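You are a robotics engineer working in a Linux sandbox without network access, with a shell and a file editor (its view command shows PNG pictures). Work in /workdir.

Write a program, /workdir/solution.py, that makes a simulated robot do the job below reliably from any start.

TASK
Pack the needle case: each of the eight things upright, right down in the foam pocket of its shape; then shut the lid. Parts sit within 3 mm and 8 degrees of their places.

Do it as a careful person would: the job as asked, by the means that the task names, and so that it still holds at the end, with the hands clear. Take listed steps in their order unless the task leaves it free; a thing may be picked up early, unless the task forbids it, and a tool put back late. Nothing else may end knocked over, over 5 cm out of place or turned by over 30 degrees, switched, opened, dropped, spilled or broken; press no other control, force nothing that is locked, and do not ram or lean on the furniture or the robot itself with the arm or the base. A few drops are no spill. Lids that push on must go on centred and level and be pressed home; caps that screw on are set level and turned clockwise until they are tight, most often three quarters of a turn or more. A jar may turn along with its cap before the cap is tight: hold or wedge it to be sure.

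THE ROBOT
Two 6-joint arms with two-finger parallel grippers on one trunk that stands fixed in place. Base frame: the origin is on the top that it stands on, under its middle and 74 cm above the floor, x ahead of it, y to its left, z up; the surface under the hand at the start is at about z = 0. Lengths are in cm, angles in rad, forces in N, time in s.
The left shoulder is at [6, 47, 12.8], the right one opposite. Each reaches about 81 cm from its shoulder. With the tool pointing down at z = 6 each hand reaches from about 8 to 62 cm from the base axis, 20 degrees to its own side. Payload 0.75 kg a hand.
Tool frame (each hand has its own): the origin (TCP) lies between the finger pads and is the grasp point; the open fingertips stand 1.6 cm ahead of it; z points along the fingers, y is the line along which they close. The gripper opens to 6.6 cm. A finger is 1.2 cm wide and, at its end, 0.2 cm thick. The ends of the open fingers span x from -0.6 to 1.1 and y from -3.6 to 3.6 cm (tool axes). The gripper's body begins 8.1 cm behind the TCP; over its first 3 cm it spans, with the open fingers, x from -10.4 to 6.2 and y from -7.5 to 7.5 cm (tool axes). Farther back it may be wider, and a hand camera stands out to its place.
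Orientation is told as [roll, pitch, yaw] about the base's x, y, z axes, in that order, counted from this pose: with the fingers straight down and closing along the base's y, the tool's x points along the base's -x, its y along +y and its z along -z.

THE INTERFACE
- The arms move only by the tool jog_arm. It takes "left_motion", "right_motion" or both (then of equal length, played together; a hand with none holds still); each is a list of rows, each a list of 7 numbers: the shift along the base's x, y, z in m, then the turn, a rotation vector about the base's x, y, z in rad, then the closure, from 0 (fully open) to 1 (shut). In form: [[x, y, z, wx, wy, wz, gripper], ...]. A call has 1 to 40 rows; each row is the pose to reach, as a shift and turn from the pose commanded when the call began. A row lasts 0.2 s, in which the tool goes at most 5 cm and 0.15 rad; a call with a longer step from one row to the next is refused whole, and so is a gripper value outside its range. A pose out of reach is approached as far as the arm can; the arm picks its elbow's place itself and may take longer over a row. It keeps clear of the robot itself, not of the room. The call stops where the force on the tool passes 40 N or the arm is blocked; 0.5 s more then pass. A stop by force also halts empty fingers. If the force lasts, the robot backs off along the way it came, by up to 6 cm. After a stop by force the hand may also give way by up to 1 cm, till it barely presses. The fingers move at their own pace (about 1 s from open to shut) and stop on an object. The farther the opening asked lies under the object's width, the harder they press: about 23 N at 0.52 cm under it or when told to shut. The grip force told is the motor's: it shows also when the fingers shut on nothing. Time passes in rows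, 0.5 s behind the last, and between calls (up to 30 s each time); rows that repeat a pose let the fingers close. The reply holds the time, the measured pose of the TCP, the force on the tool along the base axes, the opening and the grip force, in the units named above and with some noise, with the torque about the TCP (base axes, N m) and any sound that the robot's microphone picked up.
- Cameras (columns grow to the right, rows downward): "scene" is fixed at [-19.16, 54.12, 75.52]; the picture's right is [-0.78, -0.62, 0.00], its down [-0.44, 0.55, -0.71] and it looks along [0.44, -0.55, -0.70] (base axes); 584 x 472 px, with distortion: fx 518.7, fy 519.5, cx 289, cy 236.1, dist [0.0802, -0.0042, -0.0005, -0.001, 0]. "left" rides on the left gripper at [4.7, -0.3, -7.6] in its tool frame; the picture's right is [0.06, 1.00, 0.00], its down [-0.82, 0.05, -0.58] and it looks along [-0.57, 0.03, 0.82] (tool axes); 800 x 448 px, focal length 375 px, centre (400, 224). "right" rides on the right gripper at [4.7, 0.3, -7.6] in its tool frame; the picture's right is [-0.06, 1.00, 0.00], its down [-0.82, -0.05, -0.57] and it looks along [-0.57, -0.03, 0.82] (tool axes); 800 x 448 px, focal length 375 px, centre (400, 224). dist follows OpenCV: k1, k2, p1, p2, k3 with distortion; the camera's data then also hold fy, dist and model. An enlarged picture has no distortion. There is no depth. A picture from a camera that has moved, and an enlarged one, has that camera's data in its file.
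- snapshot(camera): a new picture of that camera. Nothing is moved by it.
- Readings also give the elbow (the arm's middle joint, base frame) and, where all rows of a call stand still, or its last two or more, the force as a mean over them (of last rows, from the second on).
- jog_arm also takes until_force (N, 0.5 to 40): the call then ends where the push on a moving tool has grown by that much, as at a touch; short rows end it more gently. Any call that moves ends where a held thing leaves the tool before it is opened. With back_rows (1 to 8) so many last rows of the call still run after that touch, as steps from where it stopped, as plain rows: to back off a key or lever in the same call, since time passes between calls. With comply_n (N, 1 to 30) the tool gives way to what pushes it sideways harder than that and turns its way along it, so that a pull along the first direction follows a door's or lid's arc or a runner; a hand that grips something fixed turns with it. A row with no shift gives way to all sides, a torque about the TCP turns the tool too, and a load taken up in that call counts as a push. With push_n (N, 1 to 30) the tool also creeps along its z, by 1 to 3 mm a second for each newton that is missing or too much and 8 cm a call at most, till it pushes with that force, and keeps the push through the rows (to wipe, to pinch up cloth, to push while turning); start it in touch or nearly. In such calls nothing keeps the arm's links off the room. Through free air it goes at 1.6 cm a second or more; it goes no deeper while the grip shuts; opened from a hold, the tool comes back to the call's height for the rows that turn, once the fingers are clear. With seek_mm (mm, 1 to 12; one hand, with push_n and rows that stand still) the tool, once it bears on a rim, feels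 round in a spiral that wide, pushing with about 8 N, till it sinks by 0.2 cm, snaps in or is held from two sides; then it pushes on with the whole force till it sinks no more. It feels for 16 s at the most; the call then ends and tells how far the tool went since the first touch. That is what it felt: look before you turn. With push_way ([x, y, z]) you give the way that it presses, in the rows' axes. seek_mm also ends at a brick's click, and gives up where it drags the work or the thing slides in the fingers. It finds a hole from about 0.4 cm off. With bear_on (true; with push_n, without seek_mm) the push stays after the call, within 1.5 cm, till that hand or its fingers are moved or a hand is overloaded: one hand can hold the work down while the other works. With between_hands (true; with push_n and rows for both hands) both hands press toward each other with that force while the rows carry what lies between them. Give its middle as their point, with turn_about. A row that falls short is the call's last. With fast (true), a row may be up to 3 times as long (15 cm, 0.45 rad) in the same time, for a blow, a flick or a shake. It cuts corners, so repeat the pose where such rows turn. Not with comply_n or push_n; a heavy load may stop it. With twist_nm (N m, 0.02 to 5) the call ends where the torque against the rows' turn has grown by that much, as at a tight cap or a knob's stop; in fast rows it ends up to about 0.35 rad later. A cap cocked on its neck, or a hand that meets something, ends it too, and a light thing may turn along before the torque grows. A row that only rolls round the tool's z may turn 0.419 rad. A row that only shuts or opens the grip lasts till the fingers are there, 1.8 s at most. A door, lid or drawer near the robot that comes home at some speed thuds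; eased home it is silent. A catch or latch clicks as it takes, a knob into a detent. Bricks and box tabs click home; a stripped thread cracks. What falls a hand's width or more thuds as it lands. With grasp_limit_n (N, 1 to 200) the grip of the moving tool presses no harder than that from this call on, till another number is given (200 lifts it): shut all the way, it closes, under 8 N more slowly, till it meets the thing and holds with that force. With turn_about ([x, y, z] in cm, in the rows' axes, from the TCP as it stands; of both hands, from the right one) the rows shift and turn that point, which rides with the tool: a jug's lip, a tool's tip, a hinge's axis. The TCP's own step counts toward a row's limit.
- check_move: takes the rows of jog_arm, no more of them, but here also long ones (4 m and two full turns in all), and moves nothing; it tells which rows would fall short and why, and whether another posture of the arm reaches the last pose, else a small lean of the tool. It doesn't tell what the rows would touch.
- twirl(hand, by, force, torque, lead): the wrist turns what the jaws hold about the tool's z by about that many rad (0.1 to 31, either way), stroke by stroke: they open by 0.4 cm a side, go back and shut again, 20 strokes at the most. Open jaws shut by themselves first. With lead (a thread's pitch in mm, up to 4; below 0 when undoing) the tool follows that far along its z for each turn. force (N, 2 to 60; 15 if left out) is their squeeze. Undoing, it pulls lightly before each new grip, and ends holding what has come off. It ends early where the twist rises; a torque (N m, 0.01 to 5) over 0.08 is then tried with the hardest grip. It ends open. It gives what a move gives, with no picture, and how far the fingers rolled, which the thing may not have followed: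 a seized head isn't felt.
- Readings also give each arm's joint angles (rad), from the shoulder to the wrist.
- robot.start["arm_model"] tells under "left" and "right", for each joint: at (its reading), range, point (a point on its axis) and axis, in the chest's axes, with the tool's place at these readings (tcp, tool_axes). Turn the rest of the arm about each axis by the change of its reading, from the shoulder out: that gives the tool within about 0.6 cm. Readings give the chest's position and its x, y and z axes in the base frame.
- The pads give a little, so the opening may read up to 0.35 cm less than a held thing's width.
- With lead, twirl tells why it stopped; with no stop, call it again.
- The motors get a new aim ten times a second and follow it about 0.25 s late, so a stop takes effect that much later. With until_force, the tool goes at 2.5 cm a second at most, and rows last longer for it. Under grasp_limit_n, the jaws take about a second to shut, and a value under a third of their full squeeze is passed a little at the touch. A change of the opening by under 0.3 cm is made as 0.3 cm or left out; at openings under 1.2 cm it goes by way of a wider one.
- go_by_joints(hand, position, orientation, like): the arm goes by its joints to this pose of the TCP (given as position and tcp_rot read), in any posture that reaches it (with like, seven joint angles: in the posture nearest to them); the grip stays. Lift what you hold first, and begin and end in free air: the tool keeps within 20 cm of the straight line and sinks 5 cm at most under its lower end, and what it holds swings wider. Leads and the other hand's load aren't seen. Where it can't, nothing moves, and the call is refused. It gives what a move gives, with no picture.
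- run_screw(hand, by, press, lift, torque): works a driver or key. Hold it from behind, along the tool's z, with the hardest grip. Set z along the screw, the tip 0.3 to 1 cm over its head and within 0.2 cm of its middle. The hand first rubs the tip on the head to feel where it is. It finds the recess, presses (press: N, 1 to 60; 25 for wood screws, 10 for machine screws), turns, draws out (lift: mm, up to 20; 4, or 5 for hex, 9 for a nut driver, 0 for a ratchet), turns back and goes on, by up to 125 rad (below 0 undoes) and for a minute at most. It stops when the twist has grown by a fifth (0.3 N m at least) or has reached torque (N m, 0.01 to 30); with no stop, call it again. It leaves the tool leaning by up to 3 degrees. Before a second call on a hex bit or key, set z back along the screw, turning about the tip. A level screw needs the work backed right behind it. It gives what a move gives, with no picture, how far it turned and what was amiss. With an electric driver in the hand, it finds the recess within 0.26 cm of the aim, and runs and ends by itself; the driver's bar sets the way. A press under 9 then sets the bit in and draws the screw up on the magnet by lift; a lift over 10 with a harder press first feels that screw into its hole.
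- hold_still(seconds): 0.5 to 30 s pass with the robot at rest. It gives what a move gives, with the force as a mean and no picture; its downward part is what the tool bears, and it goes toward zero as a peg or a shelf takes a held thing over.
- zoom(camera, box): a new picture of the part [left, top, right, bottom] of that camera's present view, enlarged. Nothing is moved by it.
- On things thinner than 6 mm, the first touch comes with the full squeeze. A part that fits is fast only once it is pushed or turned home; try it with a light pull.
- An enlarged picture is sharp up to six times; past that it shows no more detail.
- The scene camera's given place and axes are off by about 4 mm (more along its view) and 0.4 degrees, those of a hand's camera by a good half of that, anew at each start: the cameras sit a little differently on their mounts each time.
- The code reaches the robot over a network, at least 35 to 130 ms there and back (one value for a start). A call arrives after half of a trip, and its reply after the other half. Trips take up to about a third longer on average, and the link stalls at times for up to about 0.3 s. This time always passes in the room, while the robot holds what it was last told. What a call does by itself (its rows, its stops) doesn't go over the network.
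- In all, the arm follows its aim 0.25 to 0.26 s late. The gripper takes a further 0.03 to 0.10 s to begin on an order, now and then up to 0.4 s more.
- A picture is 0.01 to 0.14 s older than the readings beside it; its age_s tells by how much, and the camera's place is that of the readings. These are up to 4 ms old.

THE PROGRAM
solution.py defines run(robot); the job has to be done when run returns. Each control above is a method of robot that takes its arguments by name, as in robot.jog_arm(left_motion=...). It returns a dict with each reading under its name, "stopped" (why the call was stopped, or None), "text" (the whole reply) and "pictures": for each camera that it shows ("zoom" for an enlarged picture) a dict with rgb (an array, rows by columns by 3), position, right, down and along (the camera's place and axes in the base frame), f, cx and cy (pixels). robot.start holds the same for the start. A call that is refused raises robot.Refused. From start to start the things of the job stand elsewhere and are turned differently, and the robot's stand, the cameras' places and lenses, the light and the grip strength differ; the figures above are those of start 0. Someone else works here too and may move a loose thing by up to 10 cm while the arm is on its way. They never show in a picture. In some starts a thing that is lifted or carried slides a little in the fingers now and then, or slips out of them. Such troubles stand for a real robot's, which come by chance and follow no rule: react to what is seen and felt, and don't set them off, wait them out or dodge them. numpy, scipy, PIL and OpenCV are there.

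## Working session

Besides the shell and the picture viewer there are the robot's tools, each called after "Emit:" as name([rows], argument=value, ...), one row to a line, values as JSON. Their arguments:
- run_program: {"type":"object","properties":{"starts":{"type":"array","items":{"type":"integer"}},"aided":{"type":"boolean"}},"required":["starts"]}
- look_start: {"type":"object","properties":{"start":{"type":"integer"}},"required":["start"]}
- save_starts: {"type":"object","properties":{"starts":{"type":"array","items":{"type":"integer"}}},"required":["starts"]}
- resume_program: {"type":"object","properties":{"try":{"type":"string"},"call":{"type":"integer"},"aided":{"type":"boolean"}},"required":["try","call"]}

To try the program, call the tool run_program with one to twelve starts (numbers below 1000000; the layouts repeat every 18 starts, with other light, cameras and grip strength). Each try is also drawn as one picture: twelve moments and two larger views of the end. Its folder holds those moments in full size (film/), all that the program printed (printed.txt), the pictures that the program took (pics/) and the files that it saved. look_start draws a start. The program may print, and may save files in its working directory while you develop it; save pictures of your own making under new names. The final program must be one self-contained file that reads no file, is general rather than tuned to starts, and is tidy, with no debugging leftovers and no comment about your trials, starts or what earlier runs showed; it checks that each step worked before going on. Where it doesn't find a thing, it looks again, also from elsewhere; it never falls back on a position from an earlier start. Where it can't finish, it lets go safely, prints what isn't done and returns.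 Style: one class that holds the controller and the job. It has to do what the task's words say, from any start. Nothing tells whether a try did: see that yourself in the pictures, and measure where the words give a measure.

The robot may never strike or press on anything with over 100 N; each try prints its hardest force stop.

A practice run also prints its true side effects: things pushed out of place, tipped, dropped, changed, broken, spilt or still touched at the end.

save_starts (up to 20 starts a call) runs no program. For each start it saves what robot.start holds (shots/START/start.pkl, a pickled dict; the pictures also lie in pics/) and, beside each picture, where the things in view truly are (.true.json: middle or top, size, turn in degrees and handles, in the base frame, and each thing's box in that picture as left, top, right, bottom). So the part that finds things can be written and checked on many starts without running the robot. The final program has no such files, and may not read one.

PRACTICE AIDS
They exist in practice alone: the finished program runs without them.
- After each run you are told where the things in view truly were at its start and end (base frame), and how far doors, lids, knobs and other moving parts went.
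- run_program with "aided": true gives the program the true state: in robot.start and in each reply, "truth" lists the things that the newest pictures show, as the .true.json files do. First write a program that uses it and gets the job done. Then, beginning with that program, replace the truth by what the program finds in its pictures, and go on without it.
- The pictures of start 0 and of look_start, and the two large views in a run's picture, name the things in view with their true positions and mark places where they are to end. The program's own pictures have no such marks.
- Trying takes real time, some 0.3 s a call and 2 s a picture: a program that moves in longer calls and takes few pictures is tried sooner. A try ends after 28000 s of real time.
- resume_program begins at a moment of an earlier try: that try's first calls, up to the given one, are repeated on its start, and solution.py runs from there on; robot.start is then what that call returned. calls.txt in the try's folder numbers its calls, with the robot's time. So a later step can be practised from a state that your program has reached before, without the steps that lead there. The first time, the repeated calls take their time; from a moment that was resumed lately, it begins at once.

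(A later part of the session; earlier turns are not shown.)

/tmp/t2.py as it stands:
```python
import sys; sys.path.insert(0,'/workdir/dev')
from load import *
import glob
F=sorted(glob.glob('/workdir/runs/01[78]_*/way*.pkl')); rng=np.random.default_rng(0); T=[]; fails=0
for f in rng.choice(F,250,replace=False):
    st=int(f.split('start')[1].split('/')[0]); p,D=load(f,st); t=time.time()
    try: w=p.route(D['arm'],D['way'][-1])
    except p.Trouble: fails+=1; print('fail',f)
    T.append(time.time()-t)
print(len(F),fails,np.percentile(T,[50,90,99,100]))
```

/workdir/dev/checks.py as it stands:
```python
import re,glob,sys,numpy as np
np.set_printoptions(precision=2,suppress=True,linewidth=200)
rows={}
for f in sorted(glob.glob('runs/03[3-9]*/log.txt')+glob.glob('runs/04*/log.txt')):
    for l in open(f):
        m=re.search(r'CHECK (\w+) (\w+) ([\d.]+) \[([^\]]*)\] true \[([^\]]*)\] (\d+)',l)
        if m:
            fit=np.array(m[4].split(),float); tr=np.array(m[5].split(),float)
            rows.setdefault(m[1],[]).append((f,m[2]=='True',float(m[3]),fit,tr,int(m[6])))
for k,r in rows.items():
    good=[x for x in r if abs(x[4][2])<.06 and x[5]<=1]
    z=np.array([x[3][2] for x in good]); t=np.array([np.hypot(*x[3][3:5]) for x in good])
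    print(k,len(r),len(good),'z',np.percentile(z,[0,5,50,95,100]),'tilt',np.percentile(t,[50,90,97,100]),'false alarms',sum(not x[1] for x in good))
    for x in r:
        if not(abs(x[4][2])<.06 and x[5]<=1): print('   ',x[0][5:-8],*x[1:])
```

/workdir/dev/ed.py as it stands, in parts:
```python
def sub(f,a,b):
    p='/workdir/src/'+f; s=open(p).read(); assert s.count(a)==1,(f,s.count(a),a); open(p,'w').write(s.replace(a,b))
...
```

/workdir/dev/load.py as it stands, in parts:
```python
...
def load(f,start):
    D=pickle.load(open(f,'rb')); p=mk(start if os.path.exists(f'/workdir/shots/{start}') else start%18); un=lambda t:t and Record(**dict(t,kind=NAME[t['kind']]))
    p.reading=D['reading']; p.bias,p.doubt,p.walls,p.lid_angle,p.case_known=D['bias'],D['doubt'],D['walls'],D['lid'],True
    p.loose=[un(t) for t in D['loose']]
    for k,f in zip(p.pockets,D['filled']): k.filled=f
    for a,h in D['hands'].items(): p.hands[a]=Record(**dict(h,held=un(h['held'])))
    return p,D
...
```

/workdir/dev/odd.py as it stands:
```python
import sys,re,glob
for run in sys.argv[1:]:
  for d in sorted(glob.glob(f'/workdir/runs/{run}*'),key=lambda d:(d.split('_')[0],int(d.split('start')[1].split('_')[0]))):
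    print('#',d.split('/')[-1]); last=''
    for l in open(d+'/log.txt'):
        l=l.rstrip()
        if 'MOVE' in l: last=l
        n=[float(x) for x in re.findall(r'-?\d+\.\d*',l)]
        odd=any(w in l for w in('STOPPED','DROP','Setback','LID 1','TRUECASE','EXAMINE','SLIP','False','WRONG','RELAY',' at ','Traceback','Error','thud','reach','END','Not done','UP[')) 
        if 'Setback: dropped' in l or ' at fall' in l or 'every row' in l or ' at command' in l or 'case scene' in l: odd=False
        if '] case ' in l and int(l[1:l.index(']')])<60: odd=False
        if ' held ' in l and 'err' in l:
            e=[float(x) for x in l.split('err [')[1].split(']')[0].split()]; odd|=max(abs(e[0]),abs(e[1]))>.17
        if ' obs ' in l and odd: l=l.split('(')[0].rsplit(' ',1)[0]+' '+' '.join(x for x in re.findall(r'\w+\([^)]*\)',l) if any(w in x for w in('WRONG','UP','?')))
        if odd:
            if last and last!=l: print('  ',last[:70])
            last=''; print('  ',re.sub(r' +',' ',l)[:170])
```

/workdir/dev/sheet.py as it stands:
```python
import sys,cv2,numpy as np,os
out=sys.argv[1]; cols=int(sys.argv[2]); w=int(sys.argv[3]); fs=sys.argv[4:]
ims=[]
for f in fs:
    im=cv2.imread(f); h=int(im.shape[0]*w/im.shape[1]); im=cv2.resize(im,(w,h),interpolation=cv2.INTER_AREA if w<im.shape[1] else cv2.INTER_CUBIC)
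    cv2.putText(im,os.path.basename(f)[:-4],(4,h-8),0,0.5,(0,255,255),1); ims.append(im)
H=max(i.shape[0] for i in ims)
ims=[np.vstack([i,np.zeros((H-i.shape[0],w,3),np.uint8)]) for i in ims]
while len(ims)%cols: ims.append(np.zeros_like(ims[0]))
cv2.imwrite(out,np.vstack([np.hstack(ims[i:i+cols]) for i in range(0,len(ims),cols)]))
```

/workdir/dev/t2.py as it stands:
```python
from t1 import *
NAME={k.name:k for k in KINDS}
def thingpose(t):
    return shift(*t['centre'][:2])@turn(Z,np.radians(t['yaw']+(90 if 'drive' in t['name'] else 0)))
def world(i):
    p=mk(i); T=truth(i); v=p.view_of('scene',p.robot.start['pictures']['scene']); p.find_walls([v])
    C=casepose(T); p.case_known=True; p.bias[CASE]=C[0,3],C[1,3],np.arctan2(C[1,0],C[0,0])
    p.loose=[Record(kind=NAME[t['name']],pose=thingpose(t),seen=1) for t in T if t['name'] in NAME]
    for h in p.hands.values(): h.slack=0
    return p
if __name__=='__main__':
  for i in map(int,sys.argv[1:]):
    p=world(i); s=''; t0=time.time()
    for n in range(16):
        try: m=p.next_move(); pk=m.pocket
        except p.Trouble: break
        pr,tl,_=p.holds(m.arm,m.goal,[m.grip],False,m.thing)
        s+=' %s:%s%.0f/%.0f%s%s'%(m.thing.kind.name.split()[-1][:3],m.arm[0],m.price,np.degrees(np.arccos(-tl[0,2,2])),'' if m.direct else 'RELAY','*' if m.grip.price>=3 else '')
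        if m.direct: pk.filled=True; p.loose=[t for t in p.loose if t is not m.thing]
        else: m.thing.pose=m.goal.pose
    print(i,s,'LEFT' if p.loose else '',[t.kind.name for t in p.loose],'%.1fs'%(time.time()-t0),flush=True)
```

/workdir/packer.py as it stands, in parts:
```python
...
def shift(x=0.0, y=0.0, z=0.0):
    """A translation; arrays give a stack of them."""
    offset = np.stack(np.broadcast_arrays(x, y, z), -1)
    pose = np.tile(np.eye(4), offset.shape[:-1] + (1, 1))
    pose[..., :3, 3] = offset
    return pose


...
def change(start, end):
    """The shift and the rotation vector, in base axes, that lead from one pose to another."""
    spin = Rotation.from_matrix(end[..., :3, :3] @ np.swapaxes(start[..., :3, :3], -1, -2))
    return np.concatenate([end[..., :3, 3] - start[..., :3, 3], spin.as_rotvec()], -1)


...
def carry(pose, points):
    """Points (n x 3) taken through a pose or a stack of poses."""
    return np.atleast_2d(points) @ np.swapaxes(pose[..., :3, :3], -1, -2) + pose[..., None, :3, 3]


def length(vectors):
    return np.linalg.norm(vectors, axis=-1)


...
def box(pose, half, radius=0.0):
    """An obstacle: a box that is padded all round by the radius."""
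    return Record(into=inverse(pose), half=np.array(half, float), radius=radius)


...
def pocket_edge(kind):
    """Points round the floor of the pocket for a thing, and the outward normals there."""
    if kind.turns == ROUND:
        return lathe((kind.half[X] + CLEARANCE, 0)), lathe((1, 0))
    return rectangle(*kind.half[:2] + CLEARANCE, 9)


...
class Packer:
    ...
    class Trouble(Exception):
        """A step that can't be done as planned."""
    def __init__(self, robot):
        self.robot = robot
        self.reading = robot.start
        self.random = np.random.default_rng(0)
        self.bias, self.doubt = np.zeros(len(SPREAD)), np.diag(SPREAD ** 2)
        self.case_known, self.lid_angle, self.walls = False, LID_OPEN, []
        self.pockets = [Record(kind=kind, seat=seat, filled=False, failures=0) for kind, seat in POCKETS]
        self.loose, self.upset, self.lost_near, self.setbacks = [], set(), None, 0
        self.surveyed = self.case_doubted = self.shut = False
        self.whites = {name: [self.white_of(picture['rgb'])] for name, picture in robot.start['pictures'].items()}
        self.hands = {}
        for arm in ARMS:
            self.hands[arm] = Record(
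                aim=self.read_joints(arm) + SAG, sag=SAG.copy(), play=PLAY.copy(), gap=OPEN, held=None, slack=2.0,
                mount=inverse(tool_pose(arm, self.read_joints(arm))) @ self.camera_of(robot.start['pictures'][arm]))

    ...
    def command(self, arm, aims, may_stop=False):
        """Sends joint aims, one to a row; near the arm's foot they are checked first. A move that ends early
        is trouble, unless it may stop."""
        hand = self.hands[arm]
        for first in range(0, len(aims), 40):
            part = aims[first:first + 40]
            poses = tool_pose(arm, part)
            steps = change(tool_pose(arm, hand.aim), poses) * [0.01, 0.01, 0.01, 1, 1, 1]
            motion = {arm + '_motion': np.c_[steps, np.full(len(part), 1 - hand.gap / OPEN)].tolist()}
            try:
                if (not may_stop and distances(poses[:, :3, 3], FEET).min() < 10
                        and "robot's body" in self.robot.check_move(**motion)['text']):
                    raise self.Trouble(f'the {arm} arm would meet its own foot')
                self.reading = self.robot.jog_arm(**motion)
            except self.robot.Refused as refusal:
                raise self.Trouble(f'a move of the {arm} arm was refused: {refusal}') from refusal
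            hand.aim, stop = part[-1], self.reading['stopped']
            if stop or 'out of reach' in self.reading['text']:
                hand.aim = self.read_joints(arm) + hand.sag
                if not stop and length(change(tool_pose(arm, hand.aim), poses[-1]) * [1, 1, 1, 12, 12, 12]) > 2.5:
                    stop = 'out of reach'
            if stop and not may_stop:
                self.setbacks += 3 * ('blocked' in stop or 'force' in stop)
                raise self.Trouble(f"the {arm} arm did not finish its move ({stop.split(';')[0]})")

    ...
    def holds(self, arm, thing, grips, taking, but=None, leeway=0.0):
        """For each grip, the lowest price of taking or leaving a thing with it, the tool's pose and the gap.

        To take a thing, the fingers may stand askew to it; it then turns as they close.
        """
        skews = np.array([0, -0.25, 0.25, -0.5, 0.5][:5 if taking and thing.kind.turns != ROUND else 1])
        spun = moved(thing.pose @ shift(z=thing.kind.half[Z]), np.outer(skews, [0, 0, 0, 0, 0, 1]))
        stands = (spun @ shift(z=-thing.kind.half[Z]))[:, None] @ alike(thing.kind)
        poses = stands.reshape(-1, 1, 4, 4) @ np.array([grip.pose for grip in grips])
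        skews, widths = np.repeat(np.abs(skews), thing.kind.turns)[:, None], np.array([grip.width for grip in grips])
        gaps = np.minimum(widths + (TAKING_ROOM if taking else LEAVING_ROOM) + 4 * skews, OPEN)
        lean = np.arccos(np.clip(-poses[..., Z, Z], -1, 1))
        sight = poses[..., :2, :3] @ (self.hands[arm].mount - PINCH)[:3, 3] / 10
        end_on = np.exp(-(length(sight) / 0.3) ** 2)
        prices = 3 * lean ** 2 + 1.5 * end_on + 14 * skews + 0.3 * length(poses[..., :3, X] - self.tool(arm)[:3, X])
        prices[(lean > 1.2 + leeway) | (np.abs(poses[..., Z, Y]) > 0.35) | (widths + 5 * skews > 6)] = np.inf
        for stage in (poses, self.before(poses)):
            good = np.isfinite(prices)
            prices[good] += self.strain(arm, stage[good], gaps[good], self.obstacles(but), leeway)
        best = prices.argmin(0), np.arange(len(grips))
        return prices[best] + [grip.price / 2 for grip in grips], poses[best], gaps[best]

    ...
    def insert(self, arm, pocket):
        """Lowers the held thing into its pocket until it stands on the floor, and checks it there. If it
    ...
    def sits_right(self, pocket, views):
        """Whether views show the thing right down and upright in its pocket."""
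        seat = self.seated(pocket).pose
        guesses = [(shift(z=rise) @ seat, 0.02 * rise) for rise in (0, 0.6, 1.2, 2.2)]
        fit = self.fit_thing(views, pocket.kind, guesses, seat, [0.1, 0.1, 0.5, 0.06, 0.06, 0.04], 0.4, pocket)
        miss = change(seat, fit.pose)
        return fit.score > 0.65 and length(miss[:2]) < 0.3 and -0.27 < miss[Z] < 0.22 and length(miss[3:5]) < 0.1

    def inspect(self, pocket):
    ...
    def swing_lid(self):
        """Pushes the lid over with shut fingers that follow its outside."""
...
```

```bash
cd /workdir && python3 - <<'EOF'
import sys; sys.path.insert(0,'dev')
from ed import *
sub('60_handling.py',"""        miss = change(seat, fit.pose)
        return fit.score > 0.65 and length(miss[:2]) < 0.3 and -0.27 < miss[Z] < 0.22 and length(miss[3:5]) < 0.1
""","""        miss, highest = change(seat, fit.pose), carry(fit.pose, pocket_edge(pocket.kind)[0])[:, Z].max() - seat[Z, 3]
        return (fit.score > 0.65 and length(miss[:2]) < 0.3 and -0.27 < miss[Z] < 0.22 and highest < 0.3
                and length(miss[3:5]) < 0.1)
""")
sub('50_plan.py',"""        To take a thing, the fingers may stand askew to it; it then turns as they close.
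        \"\"\"
""","""        To take a thing, the fingers may stand askew to it; it then turns as they close.
        \"\"\"
        leeway += self.leeway
""")
sub('50_plan.py',"""        hard to reach. Pockets that gave trouble more than once come later.\"\"\"""","""        hard to reach. Pockets that gave trouble more than once come later. If there is no move, the things
        are to be looked at again, and less room is asked for.\"\"\"""")
sub('50_plan.py',"""        self.setbacks += 3
        raise self.Trouble('no thing""","""        self.setbacks, self.leeway = self.setbacks + 2, min(self.leeway + 0.25, 0.5)
        for thing in self.loose:
            thing.sure = False
        raise self.Trouble('no thing""")
sub('20_motion.py',"""        self.loose, self.upset, self.lost_near, self.setbacks = [], set(), None, 0
""","""        self.loose, self.upset, self.lost_near, self.setbacks, self.leeway = [], set(), None, 0, 0.0
""")
EOF
bash dev/build.sh; awk 'length>120' src/*.py
cat > dev/t_swing.py <<'EOF'
from t2 import *
import packer,glob
class Done(Exception): pass
for i in range(18):
    p=world(i); p.loose=[]
    f=[f for f in sorted(glob.glob('/workdir/runs/03[89]*/state.pkl')) if int(f.split('start')[1].split('/')[0])%18==i]
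    if f: p.walls=pickle.load(open(f[-1],'rb'))['walls']
    W=[round(float(-w.into[k,3]-s*500),1) for w,k,s in zip(p.walls,(0,1),(1,-1))]
    for k in p.pockets: k.filled=True
    out=[]
    for dx in (0,1.5,3):
        p.walls[0]=box(shift(W[0]-dx+500),(500,500,500))
        def mymin(*a,**k):
            if len(a)==1 and type(a[0])==list and a[0] and type(a[0][0])==tuple and len(a[0][0])==3: out.append((len(a[0]),round(float(min(a[0])[0]),1))); raise Done
            return min(*a,**k)
        packer.min=mymin
        try: p.swing_lid()
        except Done: pass
        except p.Trouble: out.append(None)
        del packer.min
    print(i,W,bool(f),out,flush=True)
EOF
cd dev && python3 t_swing.py
```

```text
0 [62.3, -67.3] True [(132, 2.6), (145, 1.7), (155, 2.9)]
1 [71.8, -62.3] True [(9, 5.1), (9, 4.3), (2, 5.3)]
2 [62.3, -62.8] True [(199, 1.2), (190, 0.9), (183, 2.6)]
3 [68.8, -57.8] False [(186, 0.4), (229, 0.7), (192, 1.5)]
4 [71.8, -63.3] False [(167, 0.8), (147, 0.7), (143, 1.1)]
5 [71.3, -62.8] False [(180, 1.5), (185, 0.9), (169, 2.3)]
6 [67.3, -61.3] False [(167, 1.0), (153, 0.7), (154, 1.2)]
7 [61.3, -56.8] True [(156, 0.9), (155, 1.7), (153, 1.2)]
8 [72.3, -61.3] False [(38, 3.0), (42, 2.9), (34, 2.3)]
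9 [72.8, -65.8] False [(187, 2.0), (184, 1.6), (194, 2.3)]
10 [69.3, -61.3] False [(189, 0.5), (197, 1.2), (189, 1.3)]
11 [66.8, -66.8] True [(43, 4.8), (35, 5.2), (21, 6.5)]
12 [73.3, -63.3] False [(135, 2.6), (131, 1.4), (156, 2.8)]
13 [62.3, -62.3] True [(169, 1.1), (155, 0.8), (137, 1.2)]
14 [72.8, -63.8] False [(15, 2.8), (14, 0.5), (17, 2.4)]
15 [68.8, -68.3] False [(34, 3.0), (30, 0.8), (30, 2.1)]
16 [67.3, -54.3] False [(75, 1.6), (60, 1.9), (59, 1.5)]
17 [67.8, -67.8] False [(59, 3.0), (52, 1.2), (62, 1.6)]
```

Emit:
run_program(starts=[2011,2013,2019,2020,2021,2022], aided=true)

```text
start 2011: the program ran to its end; ended at 1008 s after 443 calls; force stops 0; side effects: none; picture: runs/040_start2011/film.png
truly, at the start (base frame, cm): needle case middle [26.2, -3.0, 2.3], turned -166.0 degrees; record weight middle [16.1, -23.1, 2.0], turned -68.0 degrees; record centre middle [28.5, 17.2, 1.3], turned -33.0 degrees; record centre middle [19.2, -46.0, 1.3], turned -173.0 degrees; stylus cleaner bottle middle [44.5, 29.9, 2.8], turned -99.0 degrees; stylus box middle [26.5, 29.3, 1.7], turned 125.0 degrees; stylus box middle [45.7, -9.1, 1.7], turned -73.0 degrees; music drive middle [15.8, 14.1, 2.2], turned -141.0 degrees; needle case lid middle [29.9, -17.7, 11.6], turned to 110.0 degrees (shut 0.0, open 110.0)
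truly, at the end (base frame, cm): needle case middle [26.2, -3.0, 2.3], turned -166.0 degrees; record weight middle [36.3, -5.6, 4.8], turned -103.0 degrees; record centre middle [29.3, -7.4, 4.5], turned -73.0 degrees; record centre middle [23.3, -8.7, 4.5], turned -36.0 degrees; stylus cleaner bottle middle [18.1, -10.4, 4.0], turned -125.0 degrees; record brush middle [32.9, 1.1, 4.3], turned 14.0 degrees; stylus box middle [25.4, -1.2, 4.3], turned 104.0 degrees; stylus box middle [20.5, -2.3, 4.3], turned -78.0 degrees; music drive middle [15.8, -3.7, 4.0], turned -166.0 degrees; needle case lid middle [26.5, -4.2, 7.3], turned to -0.0 degrees (shut 0.0, open 110.0)
truly, parts that move: needle case lid turns from 0 (shut) to 110 (open) degrees: 110 at the start, -0 to 110 on the way, -0 at the end
END 8 True setbacks 2

start 2013: the program ran to its end; ended at 974 s after 437 calls; force stops 0; side effects: none; picture: runs/040_start2013/film.png
truly, at the start (base frame, cm): needle case middle [36.9, -6.8, 2.3], turned 16.0 degrees; record weight middle [40.2, -37.6, 2.0], turned 64.0 degrees; record centre middle [36.3, 23.8, 1.3], turned -7.0 degrees; record centre middle [7.6, -28.6, 1.3], turned 36.0 degrees; stylus cleaner bottle middle [46.2, 32.2, 2.8], turned -146.0 degrees; record brush middle [45.9, -25.5, 1.7], turned 65.0 degrees; stylus box middle [27.8, 15.5, 1.7], turned 168.0 degrees; music drive middle [14.8, 16.2, 2.2], turned 107.0 degrees; needle case lid middle [32.8, 7.8, 11.6], turned to 110.0 degrees (shut 0.0, open 110.0)
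truly, at the end (base frame, cm): needle case middle [36.9, -6.8, 2.3], turned 16.0 degrees; record weight middle [27.0, -4.4, 4.8], turned 18.0 degrees; record centre middle [39.6, -0.8, 4.5], turned -58.0 degrees; record centre middle [33.7, -2.5, 4.5], turned -124.0 degrees; stylus cleaner bottle middle [45.0, 0.8, 4.0], turned 59.0 degrees; record brush middle [30.4, -11.0, 4.3], turned 16.0 degrees; stylus box middle [38.0, -8.7, 4.3], turned 106.0 degrees; stylus box middle [42.7, -7.2, 4.3], turned -74.0 degrees; music drive middle [47.3, -5.6, 4.0], turned 16.0 degrees; needle case lid middle [36.6, -5.6, 7.3], turned to -0.0 degrees (shut 0.0, open 110.0)
truly, parts that move: needle case lid turns from 0 (shut) to 110 (open) degrees: 110 at the start, -0 to 110 on the way, -0 at the end
END 8 True setbacks 2

start 2019: the program ran to its end; ended at 726 s after 341 calls; force stops 0; side effects: none; picture: runs/040_start2019/film.png
truly, at the start (base frame, cm): needle case middle [36.1, 4.5, 2.3], turned 119.0 degrees; record weight middle [38.3, -27.3, 2.0], turned 141.0 degrees; record centre middle [11.5, 1.2, 1.3], turned 60.0 degrees; record centre middle [17.1, -14.9, 1.3], turned 142.0 degrees; stylus cleaner bottle middle [26.5, 37.1, 2.8], turned -115.0 degrees; record brush middle [28.6, -24.4, 1.7], turned 53.0 degrees; stylus box middle [47.8, 28.6, 1.7], turned 67.0 degrees; stylus box middle [47.3, -16.9, 1.7], turned 85.0 degrees; music drive middle [12.9, 10.1, 2.2], turned -142.0 degrees; needle case lid middle [22.9, -2.8, 11.6], turned to 110.0 degrees (shut 0.0, open 110.0)
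truly, at the end (base frame, cm): needle case middle [36.2, 4.5, 2.3], turned 119.0 degrees; record weight middle [36.2, -5.6, 4.8], turned 150.0 degrees; record centre middle [29.9, 5.7, 4.5], turned -97.0 degrees; record centre middle [32.9, 0.4, 4.5], turned -2.0 degrees; stylus cleaner bottle middle [26.8, 10.6, 4.0], turned -115.0 degrees; record brush middle [41.8, -0.7, 4.3], turned 119.0 degrees; stylus box middle [37.8, 5.9, 4.3], turned 29.0 degrees; stylus box middle [35.4, 10.3, 4.3], turned 119.0 degrees; music drive middle [32.7, 14.5, 4.0], turned 119.0 degrees; needle case lid middle [35.0, 3.9, 7.3], turned to -0.0 degrees (shut 0.0, open 110.0)
truly, parts that move: needle case lid turns from 0 (shut) to 110 (open) degrees: 110 at the start, -0 to 110 on the way, -0 at the end
END 8 True setbacks 0

start 2020: the program ran to its end; ended at 855 s after 383 calls; force stops 0; side effects: none; picture: runs/040_start2020/film.png
truly, at the start (base frame, cm): needle case middle [22.9, -1.2, 2.3], turned -158.0 degrees; record weight middle [40.1, -42.3, 2.0], turned -163.0 degrees; record centre middle [38.9, 20.9, 1.3], turned -167.0 degrees; record centre middle [28.0, -45.1, 1.3], turned -135.0 degrees; stylus cleaner bottle middle [23.8, 37.8, 2.8], turned -161.0 degrees; record brush middle [49.3, -9.8, 1.7], turned 84.0 degrees; stylus box middle [44.7, 32.5, 1.7], turned -119.0 degrees; stylus box middle [44.8, -26.4, 1.7], turned -36.0 degrees; music drive middle [50.7, 23.2, 2.2], turned 139.0 degrees; needle case lid middle [28.7, -15.3, 11.6], turned to 110.0 degrees (shut 0.0, open 110.0)
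truly, at the end (base frame, cm): needle case middle [23.0, -1.3, 2.3], turned -158.0 degrees; record weight middle [33.2, -2.3, 4.8], turned 92.0 degrees; record centre middle [26.7, -5.1, 4.5], turned 35.0 degrees; record centre middle [20.9, -7.3, 4.5], turned -137.0 degrees; stylus cleaner bottle middle [15.9, -9.9, 4.0], turned 170.0 degrees; record brush middle [29.0, 3.8, 4.3], turned 22.0 degrees; stylus box middle [17.2, -1.5, 4.3], turned -68.0 degrees; stylus box middle [21.8, 0.5, 4.3], turned -67.0 degrees; music drive middle [12.7, -3.5, 4.0], turned -158.0 degrees; needle case lid middle [23.4, -2.4, 7.3], turned to -0.0 degrees (shut 0.0, open 110.0)
truly, parts that move: needle case lid turns from 0 (shut) to 110 (open) degrees: 110 at the start, -0 to 110 on the way, -0 at the end
END 8 True setbacks 0

start 2021: the program ran to its end; ended at 852 s after 402 calls; force stops 0; side effects: none; picture: runs/040_start2021/film.png
truly, at the start (base frame, cm): needle case middle [43.3, -4.7, 2.3], turned 61.0 degrees; record weight middle [22.6, -20.7, 2.0], turned -135.0 degrees; record centre middle [16.5, 34.0, 1.3], turned -8.0 degrees; record centre middle [38.3, -30.6, 1.3], turned 48.0 degrees; stylus cleaner bottle middle [31.4, 25.4, 2.8], turned -19.0 degrees; record brush middle [26.3, -32.9, 1.7], turned 175.0 degrees; stylus box middle [41.4, 37.0, 1.7], turned 89.0 degrees; stylus box middle [49.9, -31.5, 1.7], turned -56.0 degrees; music drive middle [23.9, 42.9, 2.2], turned 77.0 degrees; needle case lid middle [30.0, 2.6, 11.6], turned to 110.0 degrees (shut 0.0, open 110.0)
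truly, at the end (base frame, cm): needle case middle [43.3, -4.7, 2.3], turned 61.0 degrees; record centre middle [41.1, 1.4, 4.5], turned 71.0 degrees; stylus cleaner bottle middle [43.5, 6.5, 4.0], turned -19.0 degrees; record brush middle [41.8, -12.2, 4.3], turned -119.0 degrees; stylus box middle [45.4, -5.2, 4.3], turned 61.0 degrees; stylus box middle [47.7, -0.8, 4.3], turned -29.0 degrees; music drive middle [49.9, 3.4, 4.0], turned 61.0 degrees; needle case lid middle [42.2, -4.0, 7.3], turned to -0.0 degrees (shut 0.0, open 110.0)
truly, parts that move: needle case lid turns from 0 (shut) to 110 (open) degrees: 110 at the start, -0 to 110 on the way, -0 at the end
END 8 True setbacks 0

start 2022: the program ran to its end; ended at 874 s after 414 calls; force stops 0; side effects: none; picture: runs/040_start2022/film.png
truly, at the start (base frame, cm): needle case middle [29.1, 0.6, 2.3], turned -159.0 degrees; record weight middle [5.8, -10.9, 2.0], turned -23.0 degrees; record centre middle [12.6, 25.2, 1.3], turned -88.0 degrees; record centre middle [20.7, -28.3, 1.3], turned -116.0 degrees; stylus cleaner bottle middle [28.3, 29.1, 2.8], turned -156.0 degrees; record brush middle [42.7, -24.1, 1.7], turned 132.0 degrees; stylus box middle [21.8, 25.8, 1.7], turned 131.0 degrees; stylus box middle [41.7, -37.6, 1.7], turned -120.0 degrees; music drive middle [34.8, 18.6, 2.2], turned -129.0 degrees; needle case lid middle [34.6, -13.6, 11.6], turned to 110.0 degrees (shut 0.0, open 110.0)
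truly, at the end (base frame, cm): needle case middle [29.1, 0.6, 2.3], turned -159.0 degrees; record centre middle [27.0, -5.5, 4.5], turned -144.0 degrees; stylus cleaner bottle middle [21.9, -7.9, 4.0], turned 169.0 degrees; stylus box middle [23.3, 0.7, 4.3], turned -69.0 degrees; music drive middle [18.8, -1.6, 4.0], turned -159.0 degrees; needle case lid middle [29.5, -0.6, 7.3], turned to -0.0 degrees (shut 0.0, open 110.0)
truly, parts that move: needle case lid turns from 0 (shut) to 110 (open) degrees: 110 at the start, -0 to 110 on the way, -0 at the end
END 8 True setbacks 2
```

```bash
cd /workdir && python3 dev/odd.py 040 | head -80; python3 dev/checks.py | tail -12
```

```text
# 040_start2011
   [50] === MOVE brush right 3.4 direct w 2.2 lean 5
   [53] at take < advance
   Setback: the record brush is not where it was.
   [74] EXAMINE brush(22.4,-27.8 0.88/1.0 err0.1) 0.915-0.00 0.924-0.00 0.915-0.00 0.890-0.00 0.904-0.00
   [75] === MOVE brush right 5.1 direct w 2.2 lean 0
   [95] held brush SLIP 0.61/33/0.46 0.63/52/0.72 d [-0.11 -0.11 -0. 0.56] err [ 0.14 0.04 -0.03] tilt 0.4 vs 1
   [289] === MOVE bottle left 1.6 direct w 1.6 lean 15
   [344] CHECK brush False 0.93 [ 0.04 0.23 1.06 0.89 -8.89] true [-0.09 -0.06 0.8 ] 11
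   [351] CHECK brush False 0.93 [ 0.11 0.09 0.54 -0.57 -4.23] true [-0.09 -0.06 0.8 ] 11
   [351] at check < shut_lid < advance
   Setback: the record brush does not sit right in its pocket.
   [363] EXAMINE brush(33.2,0.9 0.92/1.0 UP[-0.2 -0. 1. ] err0.4) 0.806-0.00 0.972-0.00 0.996-0.00 0.910-0.53 0.935-0.00
   [363] === MOVE brush right 4.3 direct w 2.2 lean 5
   [369] obs right brush(33.1,0.8 0.86/0.6 UP[-0.2 -0. 1. ] err0.4)
   [437] LID 1.7
   [443] END [1, 1, 1, 1, 1, 1, 1, 1] True setbacks 2 cpu 63
# 040_start2013
   [113] === MOVE centre right 4.1 direct w 3.8 lean 15
   [134] STOPPED stopped in row 18 (right hand): the held thing left the tool; the commanded pose is now th
   [134] TEXT ['heard: thud']
   Setback: the right arm did not finish its move (stopped in row 18 (right hand): the held thing left the tool).
   [138] obs right centre(9.6,-12.5 0.91/1.0? err0.5 WRONG180)
   [154] EXAMINE centre(9.5,-12.7 0.93/1.0 UP[ 0. -0. -1.] err0.3) 1.001-0.00 0.985-0.00 0.981-0.00 0.971-0.00 0.967-0.00
   [214] === MOVE centre right 24.5 RELAY [ 26.43 -34.96 1.9 ] [ 0.33 -0.94 0. ] w 3.8 lean 135
   [218] obs right centre(9.5,-12.5 0.94/1.0 UP[ 0. 0. -1.] err0.4)
   [231] held centre SLIP 0.64/17/0.14 0.94/110/0.91 d [0.98 0.04 0.82 0.79] err [ 0.13 -0.16 -0.07] tilt 88.7 vs 89
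   [237] === MOVE centre right 9.3 direct w 3.8 lean 45
   [242] obs right centre(26.7,-36.2 0.91/1.0 UP[ 0.3 -0.9 -0. ] err0.3)
   [250] STOPPED stopped in row 5 (right hand): the held thing left the tool; the commanded pose is now the
   Setback: the right arm did not finish its move (stopped in row 5 (right hand): the held thing left the tool).
   [265] EXAMINE centre(26.3,-34.2 0.93/1.0 err0.2) 1.051-0.00 1.022-0.00 1.022-0.00 1.011-0.28 1.014-0.28
   [353] === MOVE brush right 3.7 direct w 2.2 lean 5
   [437] END [1, 1, 1, 1, 1, 1, 1, 1] True setbacks 2 cpu 67
# 040_start2019
   [130] === MOVE weight right 1.6 direct w 2.4 lean 0
   [152] TRUECASE moved [36.1, 4.5, 2.3] 119.0 [36.2, 4.5, 2.3] 119.0
   [221] === MOVE drive left 6.6 direct w 1.6 lean 15
   [240] held drive SLIP 0.73/39/0.41 0.74/70/0.71 d [-0.24 0.1 0.4 -4.29] err [-0.14 -0.14 -0.25] tilt 3.6 vs 4
   [252] === MOVE bottle left 1.4 direct w 1.6 lean 0
   [308] CHECK box False 0.60 [ 0. 0.02 0.01 -0.17 0.19] true [ 0.06 -0.01 0. ] 0
   [341] END [1, 1, 1, 1, 1, 1, 1, 1] True setbacks 0 cpu 40
# 040_start2020
   [117] === MOVE brush right 6.2 direct w 2.2 lean 25
   [136] held brush SLIP 0.77/98/0.65 0.77/123/0.81 d [ 0.18 -0.05 0.08 1.89] err [-0.1 -0.04 -0.02] tilt 2.2 vs 2
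   [148] === MOVE box left 2.8 direct w 3.2 lean 5
   [167] held box 0.88/208/0.86 0.88/209/0.87 d [ 0.04 0.01 -0.03 -0.02] err [-0.02 -0.19 0.05] tilt 0.2 vs 0
   [175] === MOVE centre left 3.9 direct w 3.8 lean 10
   [199] TRUECASE moved [22.9, -1.2, 2.3] -158.0 [22.9, -1.3, 2.3] -158.0
   [199] press 0.0 False 3 [-0.12 -0.02 0.33]
   [203] held centre SLIP 0.84/35/0.22 0.89/133/0.83 d [ -0.08 -0. -0. -13.83] err [ 0.1 0.05 -0.12] tilt 13.9 vs 15
   [216] TRUECASE moved [22.9, -1.3, 2.3] -158.0 [23.0, -1.3, 2.3] -158.0
   [217] press 0.0 False 3 [-0.16 0.06 0.27]
   [221] held centre SLIP 0.88/33/0.20 0.88/129/0.81 d [ 0.04 -0.02 -0.04 14.12] err [ 0.01 0.03 -0.03] tilt 14.4 vs 14
   [235] === MOVE drive left 2.7 direct w 1.6 lean 5
   [250] held drive SLIP 0.92/66/0.55 0.92/86/0.72 d [-0.03 0.07 0.08 1.33] err [-0.06 0.02 -0.05] tilt 1.0 vs 0
   [262] === MOVE centre right 3.9 direct w 3.8 lean 10
   [279] held centre 0.89/130/0.83 0.89/127/0.81 d [-0.02 0.02 0.03 0.19] err [-0.15 0.24 -0.02] tilt 0.2 vs 0
   [291] === MOVE bottle left 1.8 direct w 1.6 lean 10
   [383] END [1, 1, 1, 1, 1, 1, 1, 1] True setbacks 0 cpu 55
# 040_start2021
   [60] === MOVE drive left 4.4 direct w 1.6 lean 20
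   [81] held drive 0.94/80/0.75 0.94/89/0.83 d [-0.07 0.02 -0.16 -0.07] err [-0.1 -0.26 -0.04] tilt 1.8 vs 2
   [151] === MOVE box left 10.0 RELAY [19.03 13.46 0. ] [0. 0. 1.] w 3.2 lean 5
   [166] held box 0.87/217/0.90 0.88/215/0.89 d [ 0.01 0.01 -0.04 -0.06] err [-0.2 0.05 -0. ] tilt 0.6 vs 1
   [236] === MOVE centre left 12.5 RELAY [ 12.16 -14.97 0. ] [0. 0. 1.] w 3.8 lean 15
   [324] === MOVE weight right 1.9 direct w 2.4 lean 10
   [402] END [1, 1, 1, 1, 1, 1, 1, 1] True setbacks 0 cpu 49
# 040_start2022
   [113] === MOVE brush right 4.1 direct w 2.2 lean 15
   [133] held brush SLIP 0.83/52/0.51 0.84/82/0.80 d [-0.08 -0.17 0.1 -0.69] err [-0.06 -0.03 -0.04] tilt 0.8 vs 1
   [148] === MOVE box right 2.8 direct w 3.2 lean 5
   [158] at take < advance
   Setback: the fingers did not close on the stylus box.
   [170] EXAMINE box(33.3,-38.9 0.75/0.6? UP[ 0.4 0.9 -0.1] err0.4 WRONG0) 0.062-0.00 0.430-0.00 0.781-0.00 0.023-0.00 0.329-0.00
   [180] EXAMINE box(33.5,-38.7 0.92/1.0 err0.2) 1.044-0.00 1.022-0.00 1.021-0.00 1.006-0.00 1.006-0.00
   [241] === MOVE drive left 2.8 direct w 1.6 lean 5
   [252] STOPPED stopped in row 7 (left hand): the held thing left the tool; the commanded pose is now the
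   Setback: the left arm did not finish its move (stopped in row 7 (left hand): the held thing left the tool).
   [268] EXAMINE drive(34.3,18.7 0.91/1.0 err0.5) 0.980-0.00 0.966-0.00 0.967-0.00 0.954-0.00 0.954-0.00
box 138 138 z [-0.15 -0.03  0.05  0.11  0.18] tilt [0.29 0.57 0.72 0.94] false alarms 1
bottle 70 70 z [-0.15 -0.12 -0.04  0.09  0.13] tilt [0.95 1.66 1.79 1.95] false alarms 0
centre 140 140 z [-0.26 -0.1  -0.03  0.05  0.12] tilt [0.87 1.29 1.51 2.1 ] false alarms 0
brush 73 66 z [-0.13 -0.07  0.03  0.12  0.17] tilt [0.83 1.39 1.76 1.77] false alarms 0
    037_start2011 True 0.91 [ 0.08  0.04  0.2   0.06 -3.54] [-0.09 -0.06  0.3 ] 5
    037_start2013 True 0.83 [ 0.09  0.05  0.21  0.23 -2.49] [0.12 0.12 0.3 ] 5
    037_start2013 False 0.91 [ 0.01 -0.01  0.56 -1.37 -2.98] [0.12 0.12 0.3 ] 5
    037_start2013 True 0.97 [ 0.07  0.02  0.19  1.61 -3.41] [0.12 0.12 0.3 ] 5
    040_start2011 True 0.84 [ 0.02  0.01  0.21 -0.27  0.1 ] [-0.09 -0.06  0.8 ] 11
    040_start2011 False 0.93 [ 0.04  0.23  1.06  0.89 -8.89] [-0.09 -0.06  0.8 ] 11
    040_start2011 False 0.93 [ 0.11  0.09  0.54 -0.57 -4.23] [-0.09 -0.06  0.8 ] 11
weight 71 71 z [-0.18 -0.11 -0.04  0.03  0.34] tilt [0.56 0.89 1.25 1.68] false alarms 1
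```

```bash
cd /workdir && sed -n '/\[75\]/,/\[112\]/p' runs/040_start2011/log.txt | cut -c1-200; grep -n "brush" runs/037_start2011/log.txt | grep -v obs | cut -c1-200; ls runs/040_start2011/*.jpg | head -30
```

```text
[75] === MOVE brush right 5.1 direct w 2.2 lean 0
[79] obs right brush(22.4,-27.9 0.92/0.5 err0.2)
[95] held brush SLIP 0.61/33/0.46 0.63/52/0.72 d [-0.11 -0.11 -0.    0.56] err [ 0.14  0.04 -0.03] tilt 0.4 vs 1
[103] press 1.0 True 2 [-0.1   0.07  1.  ]
[106] press 0.0 True 3 [-0.1  -0.02  0.15]
[110] CHECK brush True 0.84 [ 0.02  0.01  0.21 -0.27  0.1 ] true [-0.09 -0.06  0.8 ] 11
[110] === MOVE weight right 7.4 direct w 2.4 lean 35
[115] obs right weight(16.1,-23.1 0.96/1.0 err0.1)
[129] held weight  0.77/70/0.92 0.77/70/0.92 d [ 0.01  0.   -0.11 -0.18] err [ 0.09 -0.09 -0.04] tilt 0.4 vs 1
[133] press 0.8 True 2 [-0.06  0.01  0.15]
[134] press 0.0 True 1 [ 0.05  0.01 -0.03]
[138] CHECK weight True 0.97 [ 0.05  0.03 -0.06 -0.14  1.13] true [-0.17  0.07  0.05] 0
[139] === MOVE box left 2.8 direct w 3.2 lean 5
[144] obs left box(27.1,29.1 0.89/1.0 err0.7)
[156] held box  0.87/186/0.79 0.86/187/0.80 d [ 0.05 -0.01  0.37  1.3 ] err [ 0.08 -0.08 -0.03] tilt 1.3 vs 2
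[161] press 1.0 True 1 [-0.07 -0.    0.7 ]
[162] press 0.0 True 1 [-0.01 -0.11  0.01]
[166] CHECK box True 0.91 [-0.   -0.06  0.03  0.24 -0.1 ] true [-0.06  0.16  0.  ] 0
[166] === MOVE box right 9.8 direct w 3.2 lean 5
[172] obs right box(45.9,-9.6 0.85/1.0 err0.6)
[184] held box  0.78/228/0.95 0.78/231/0.96 d [0.04 0.04 0.04 0.15] err [0.05 0.01 0.08] tilt 0.2 vs 0
[192] press 1.0 True 2 [ 0.05 -0.09  0.73]
[193] press 0.0 True 1 [ 0.   -0.04  0.14]
[197] CHECK box True 0.91 [-0.02  0.01  0.07  0.27 -0.08] true [-0.04  0.04  0.  ] 0
[197] === MOVE centre left 4.0 direct w 3.8 lean 15
[202] obs left bottle(44.9,29.3 0.91/0.8 err0.7) centre(28.9,16.9 0.92/1.0 err0.5)
[215] held centre  0.88/127/0.82 0.88/135/0.88 d [-0.01  0.03  0.03  0.31] err [-0.04 -0.08 -0.06] tilt 0.7 vs 1
[222] press 0.4 True 1 [-0.04 -0.1   0.39]
[223] press 0.0 True 1 [-0.03 -0.06  0.03]
[227] CHECK centre True 0.94 [-0.02 -0.02 -0.08  0.1   0.41] true [0.06 0.12 0.  ] 0
[228] === MOVE drive left 2.6 direct w 1.6 lean 5
[232] obs left drive(16.3,14.0 0.93/1.0 err0.5)
[242] held drive  0.92/101/0.83 0.92/91/0.75 d [ 0.   -0.02  0.    0.02] err [ 0.02 -0.05 -0.08] tilt 0.4 vs 0
[249] press 1.8 True 1 [-0.01 -0.1   1.79]
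[250] press 0.0 True 1 [-0.08 -0.07  0.1 ]
[254] CHECK drive True 0.94 [-0.03  0.06 -0.03 -0.41 -0.35] true [-0.04 -0.04  0.  ] 0
[255] === MOVE centre right 7.1 direct w 3.8 lean 15
[261] obs right centre(19.0,-46.3 0.93/1.0 err0.3)
[278] held centre  0.88/114/0.70 0.88/131/0.80 d [ 0.01 -0.13  0.05  0.25] err [ 0.01 -0.06 -0.1 ] tilt 0.2 vs 0
[283] press 0.4 True 1 [0.02 0.09 0.14]
[284] press 0.0 True 1 [ 0.03  0.05 -0.07]
[288] CHECK centre True 0.95 [ 0.01  0.06  0.03 -0.63 -0.22] true [-0.01 -0.07  0.  ] 0
[289] === MOVE bottle left 1.6 direct w 1.6 lean 15
[294] obs left bottle(45.0,29.6 0.88/1.0 err0.5)
[305] held bottle  0.81/185/0.77 0.82/192/0.81 d [-0.03  0.05  0.05 -0.18] err [ 0.08 -0.17  0.22] tilt 0.3 vs 1
[312] press 2.4 True 1 [-0.    0.1   1.84]
[313] press 0.0 True 1 [-0.03  0.05  0.2 ]
[317] CHECK bottle True 0.93 [ 0.06  0.06  0.02 -0.32  0.29] true [-0.15  0.02  0.  ] 0
[322] CHECK weight True 0.97 [ 0.04  0.03 -0.02 -0.09  0.71] true [-0.17  0.07  0.05] 0
[329] CHECK centre True 0.93 [ 0.01 -0.06 -0.02  1.03  1.37] true [0.06 0.12 0.  ] 0
[335] CHECK centre True 0.93 [ 0.02  0.01 -0.01  0.52  0.89] true [-0.01 -0.07  0.  ] 0
[341] CHECK bottle True 0.92 [0.05 0.02 0.   0.85 1.43] true [-0.15  0.02  0.  ] 0
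[344] CHECK brush False 0.93 [ 0.04  0.23  1.06  0.89 -8.89] true [-0.09 -0.06  0.8 ] 11
[351] CHECK brush False 0.93 [ 0.11  0.09  0.54 -0.57 -4.23] true [-0.09 -0.06  0.8 ] 11
[351] at check < shut_lid < advance
Setback: the record brush does not sit right in its pocket.
[363] EXAMINE brush(33.2,0.9 0.92/1.0 UP[-0.2 -0.   1. ] err0.4) 0.806-0.00 0.972-0.00 0.996-0.00 0.910-0.53 0.935-0.00
[363] === MOVE brush right 4.3 direct w 2.2 lean 5
[369] obs right brush(33.1,0.8 0.86/0.6 UP[-0.2 -0.   1. ] err0.4)
[379] held brush  0.82/83/0.85 0.82/69/0.73 d [-0.01  0.06  0.03  0.04] err [ 0.06  0.03 -0.02] tilt 0.5 vs 0
[383] press 1.0 True 1 [0.08 0.06 0.65]
[385] press 0.0 True 2 [-0.04  0.01  0.12]
[389] CHECK brush True 0.93 [ 0.01 -0.    0.04  0.12 -1.5 ] true [-0.09 -0.06  0.  ] 0
[395] CHECK weight True 0.98 [ 0.05 -0.   -0.03 -0.04  0.71] true [-0.17  0.07  0.05] 0
[398] CHECK centre True 0.93 [ 0.   -0.1   0.03  0.75  1.26] true [0.06 0.12 0.  ] 0
[402] CHECK centre True 0.94 [-0.09  0.07 -0.1   0.14 -0.84] true [-0.01 -0.07  0.  ] 0
[406] CHECK bottle True 0.93 [ 0.03 -0.01  0.13  0.47  1.07] true [-0.15  0.02  0.  ] 0
[409] CHECK brush True 0.94 [-0.04  0.05 -0.13 -1.77 -0.09] true [-0.09 -0.06  0.  ] 0
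[416] CHECK box True 0.93 [ 0.03 -0.05  0.06  0.64  0.1 ] true [-0.06  0.16  0.  ] 0
[421] CHECK box True 0.81 [-0.03  0.01 -0.03 -0.37 -0.01] true [-0.04  0.04  0.  ] 0
[424] CHECK drive True 0.87 [-0.04  0.02 -0.1   0.51 -1.06] true [-0.04 -0.04  0.  ] 0
[424] === LID
[428] LID 2.6
[437] LID 1.7
[438] LID -0.0
[438] TEXT ['heard: click']
The case is packed and shut.
[443] END [1, 1, 1, 1, 1, 1, 1, 1] True setbacks 2 cpu 63
8:[47] === MOVE brush right 3.6 direct w 2.2 lean 0
10:[64] held brush SLIP 0.72/54/0.56 0.73/79/0.81 d [-0.06 -0.12  0.05 -2.06] err [ 0.1  -0.02 -0.18] tilt 2.5 vs 0
13:[74] held brush SLIP 0.73/61/0.62 0.73/79/0.81 d [-0.   -0.01 -0.02  3.7 ] err [ 0.03 -0.05 -0.09] tilt 3.9 vs 6
16:[83] CHECK brush True 0.91 [ 0.08  0.04  0.2   0.06 -3.54] true [-0.09 -0.06  0.3 ] 5
66:[333] CHECK brush True 0.95 [ 0.04  0.1   0.1  -1.64 -0.16] true [-0.09 -0.06  0.  ] 0
runs/040_start2011/d0042_obs.jpg
runs/040_start2011/d0047_obs.jpg
runs/040_start2011/d0050_obs.jpg
runs/040_start2011/d0053_obs.jpg
runs/040_start2011/d0059_obs.jpg
runs/040_start2011/d0063_exam.jpg
runs/040_start2011/d0068_exam.jpg
runs/040_start2011/d0074_exam.jpg
runs/040_start2011/d0079_obs.jpg
runs/040_start2011/d0095_held.jpg
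runs/040_start2011/d0110_check.jpg
runs/040_start2011/d0115_obs.jpg
runs/040_start2011/d0129_held.jpg
runs/040_start2011/d0138_check.jpg
runs/040_start2011/d0144_obs.jpg
runs/040_start2011/d0156_held.jpg
runs/040_start2011/d0166_check.jpg
runs/040_start2011/d0172_obs.jpg
runs/040_start2011/d0184_held.jpg
runs/040_start2011/d0197_check.jpg
runs/040_start2011/d0202_obs.jpg
runs/040_start2011/d0215_held.jpg
runs/040_start2011/d0227_check.jpg
runs/040_start2011/d0232_obs.jpg
runs/040_start2011/d0242_held.jpg
runs/040_start2011/d0254_check.jpg
runs/040_start2011/d0261_obs.jpg
runs/040_start2011/d0278_held.jpg
runs/040_start2011/d0288_check.jpg
runs/040_start2011/d0294_obs.jpg
```

```bash
cd /workdir && R=runs/040_start2011; python3 dev/sheet.py v/a.jpg 3 600 $R/d0079_obs.jpg $R/d0095_held.jpg $R/d0110_check.jpg $R/d0344_check.jpg $R/d0351_check.jpg $R/d0389_check.jpg
```

```text
(no output)
```

View /workdir/v/a.jpg

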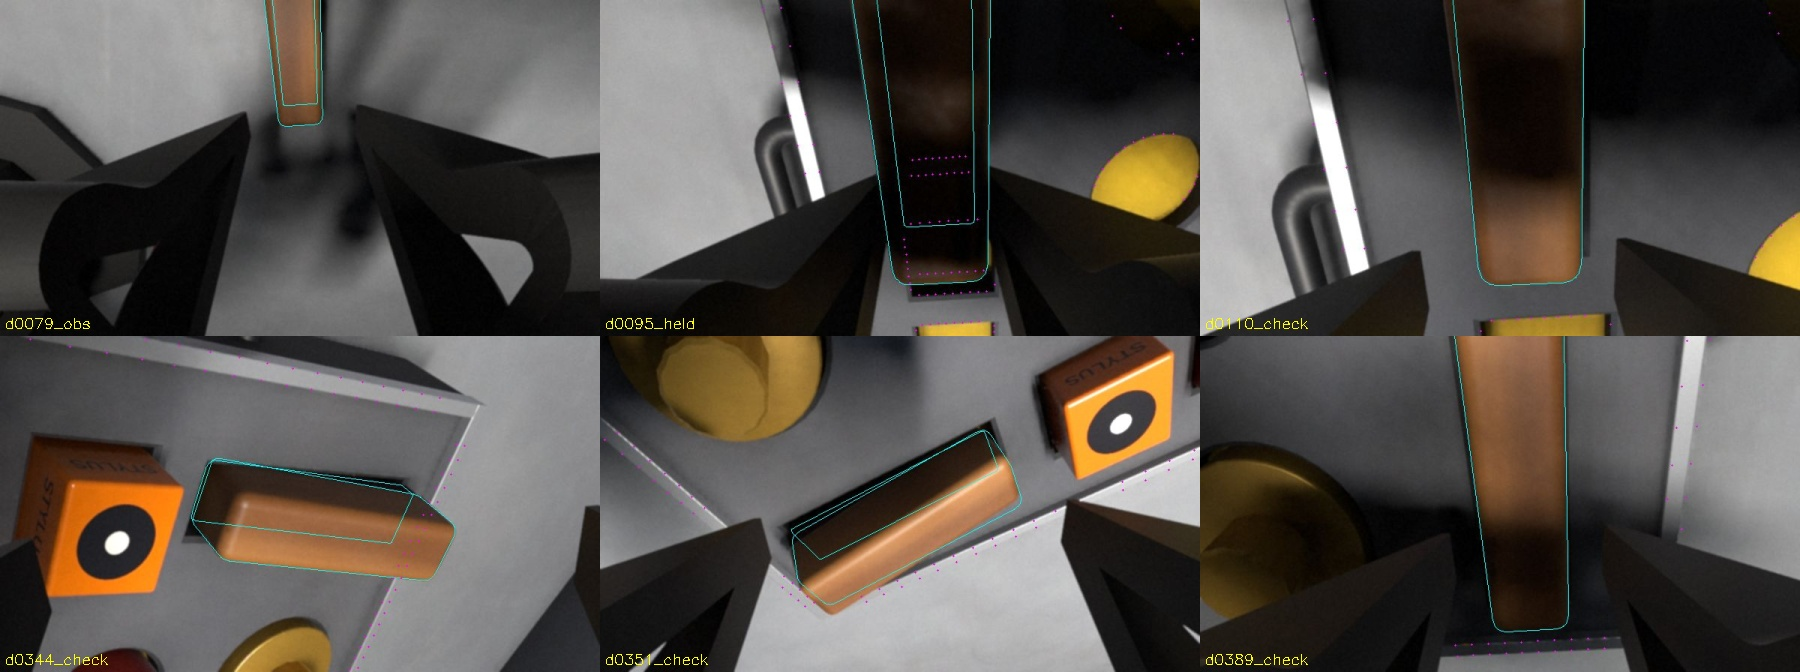

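```bash
cd /workdir && df -h . | tail -1; ls runs | tail -40 | tr '\n' ' '; ls runs/040_start2011/pics | sed -n '1,6p'; ls runs/040_start2011/pics | wc -l; cat dev/hsv.py | head -20; ls dev; sed -n '340,352p' runs/040_start2011/calls.txt | cut -c1-150
```

```text
/dev/vda        252G  7.5G   74G  10% /
035_start1102 035_start1171 036_start2000 036_start2001 036_start2002 036_start2003 036_start2004 036_start2005 036_start2006 036_start2007 036_start2008 037_start2009 037_start2010 037_start2011 037_start2012 037_start2013 037_start2014 037_start2015 037_start2016 037_start2017 038_start1102 038_start2001 038_start2002 038_start2007 038_start2009 038_start2013 038_start2014 038_start2017 039_start2009 039_start2017 039_start2018 039_start2023 039_start2029 039_start2034 040_start2011 040_start2013 040_start2019 040_start2020 040_start2021 040_start2022 000_left.json
000_left.png
000_right.json
000_right.png
000_scene.json
000_scene.png
258
import cv2,numpy as np,pickle,sys,glob,os
def pic(run,call):
    """picture file of a call number: pictures are numbered by calls + pictures"""
    L=[l.split() for l in open(run+'/calls.txt')]; shots=[int(l[0]) for l in L if l[3] in('snapshot','zoom')]
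    F=sorted(glob.glob(run+'/pics/*.png'),key=lambda f:int(os.path.basename(f).split('_')[0]))[3:]; return F[shots.index(call)]
if __name__=='__main__':
    run='/workdir/runs/009_start0'; S=pickle.load(open(run+'/state.pkl','rb'))
    for c,b in ((265,(345,10,362,150)),(276,(290,30,335,150)),(374,(350,10,368,90)),(439,(365,203,430,208)),(276,(380,50,470,150)),(192,(280,120,500,330)),(439,(330,250,345,270))):
        f=pic(run,c); im=cv2.imread(f)[:,:,::-1]/S['white']['left' if c==192 else 'right']
        h=cv2.cvtColor(cv2.GaussianBlur(im.astype(np.float32),(0,0),1),cv2.COLOR_RGB2HSV)[b[1]:b[3],b[0]:b[2]].reshape(-1,3); h[:,0]=(h[:,0]+180)%360-180
        print(c,os.path.basename(f),np.percentile(h.astype(float),[5,50,95],axis=0).T.round(2).tolist())
D.pkl
G.pkl
__pycache__
base.py
build.sh
checks.py
crop.py
drop.py
ed.py
fallback_v1.py
faults.py
faults2.py
geom.py
hsv.py
kin.py
l1.py
lid.py
load.py
m1.py
m2.py
m3.py
m4.py
m5.py
m6.py
m7.py
m8.py
odd.py
p1.py
packer_old.py
push.py
shape.py
sheet.py
src_v1
t1.py
t10.py
t11.py
t12.py
t13.py
t2.py
t3.py
t4.py
t5.py
t6.py
t7.py
t8.py
t9.py
t_moved.py
t_swing.py
walls.py
whole.py
wrap.py
340 746.4 s snapshot
341 746.6 s zoom
342 752.1 s jog_arm
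343 752.2 s snapshot
344 752.5 s zoom
345 759.2 s jog_arm
346 759.3 s snapshot
347 759.5 s zoom
348 762.3 s jog_arm
349 764.7 s jog_arm
350 764.9 s snapshot
351 765.1 s zoom
352 768.5 s jog_arm
```

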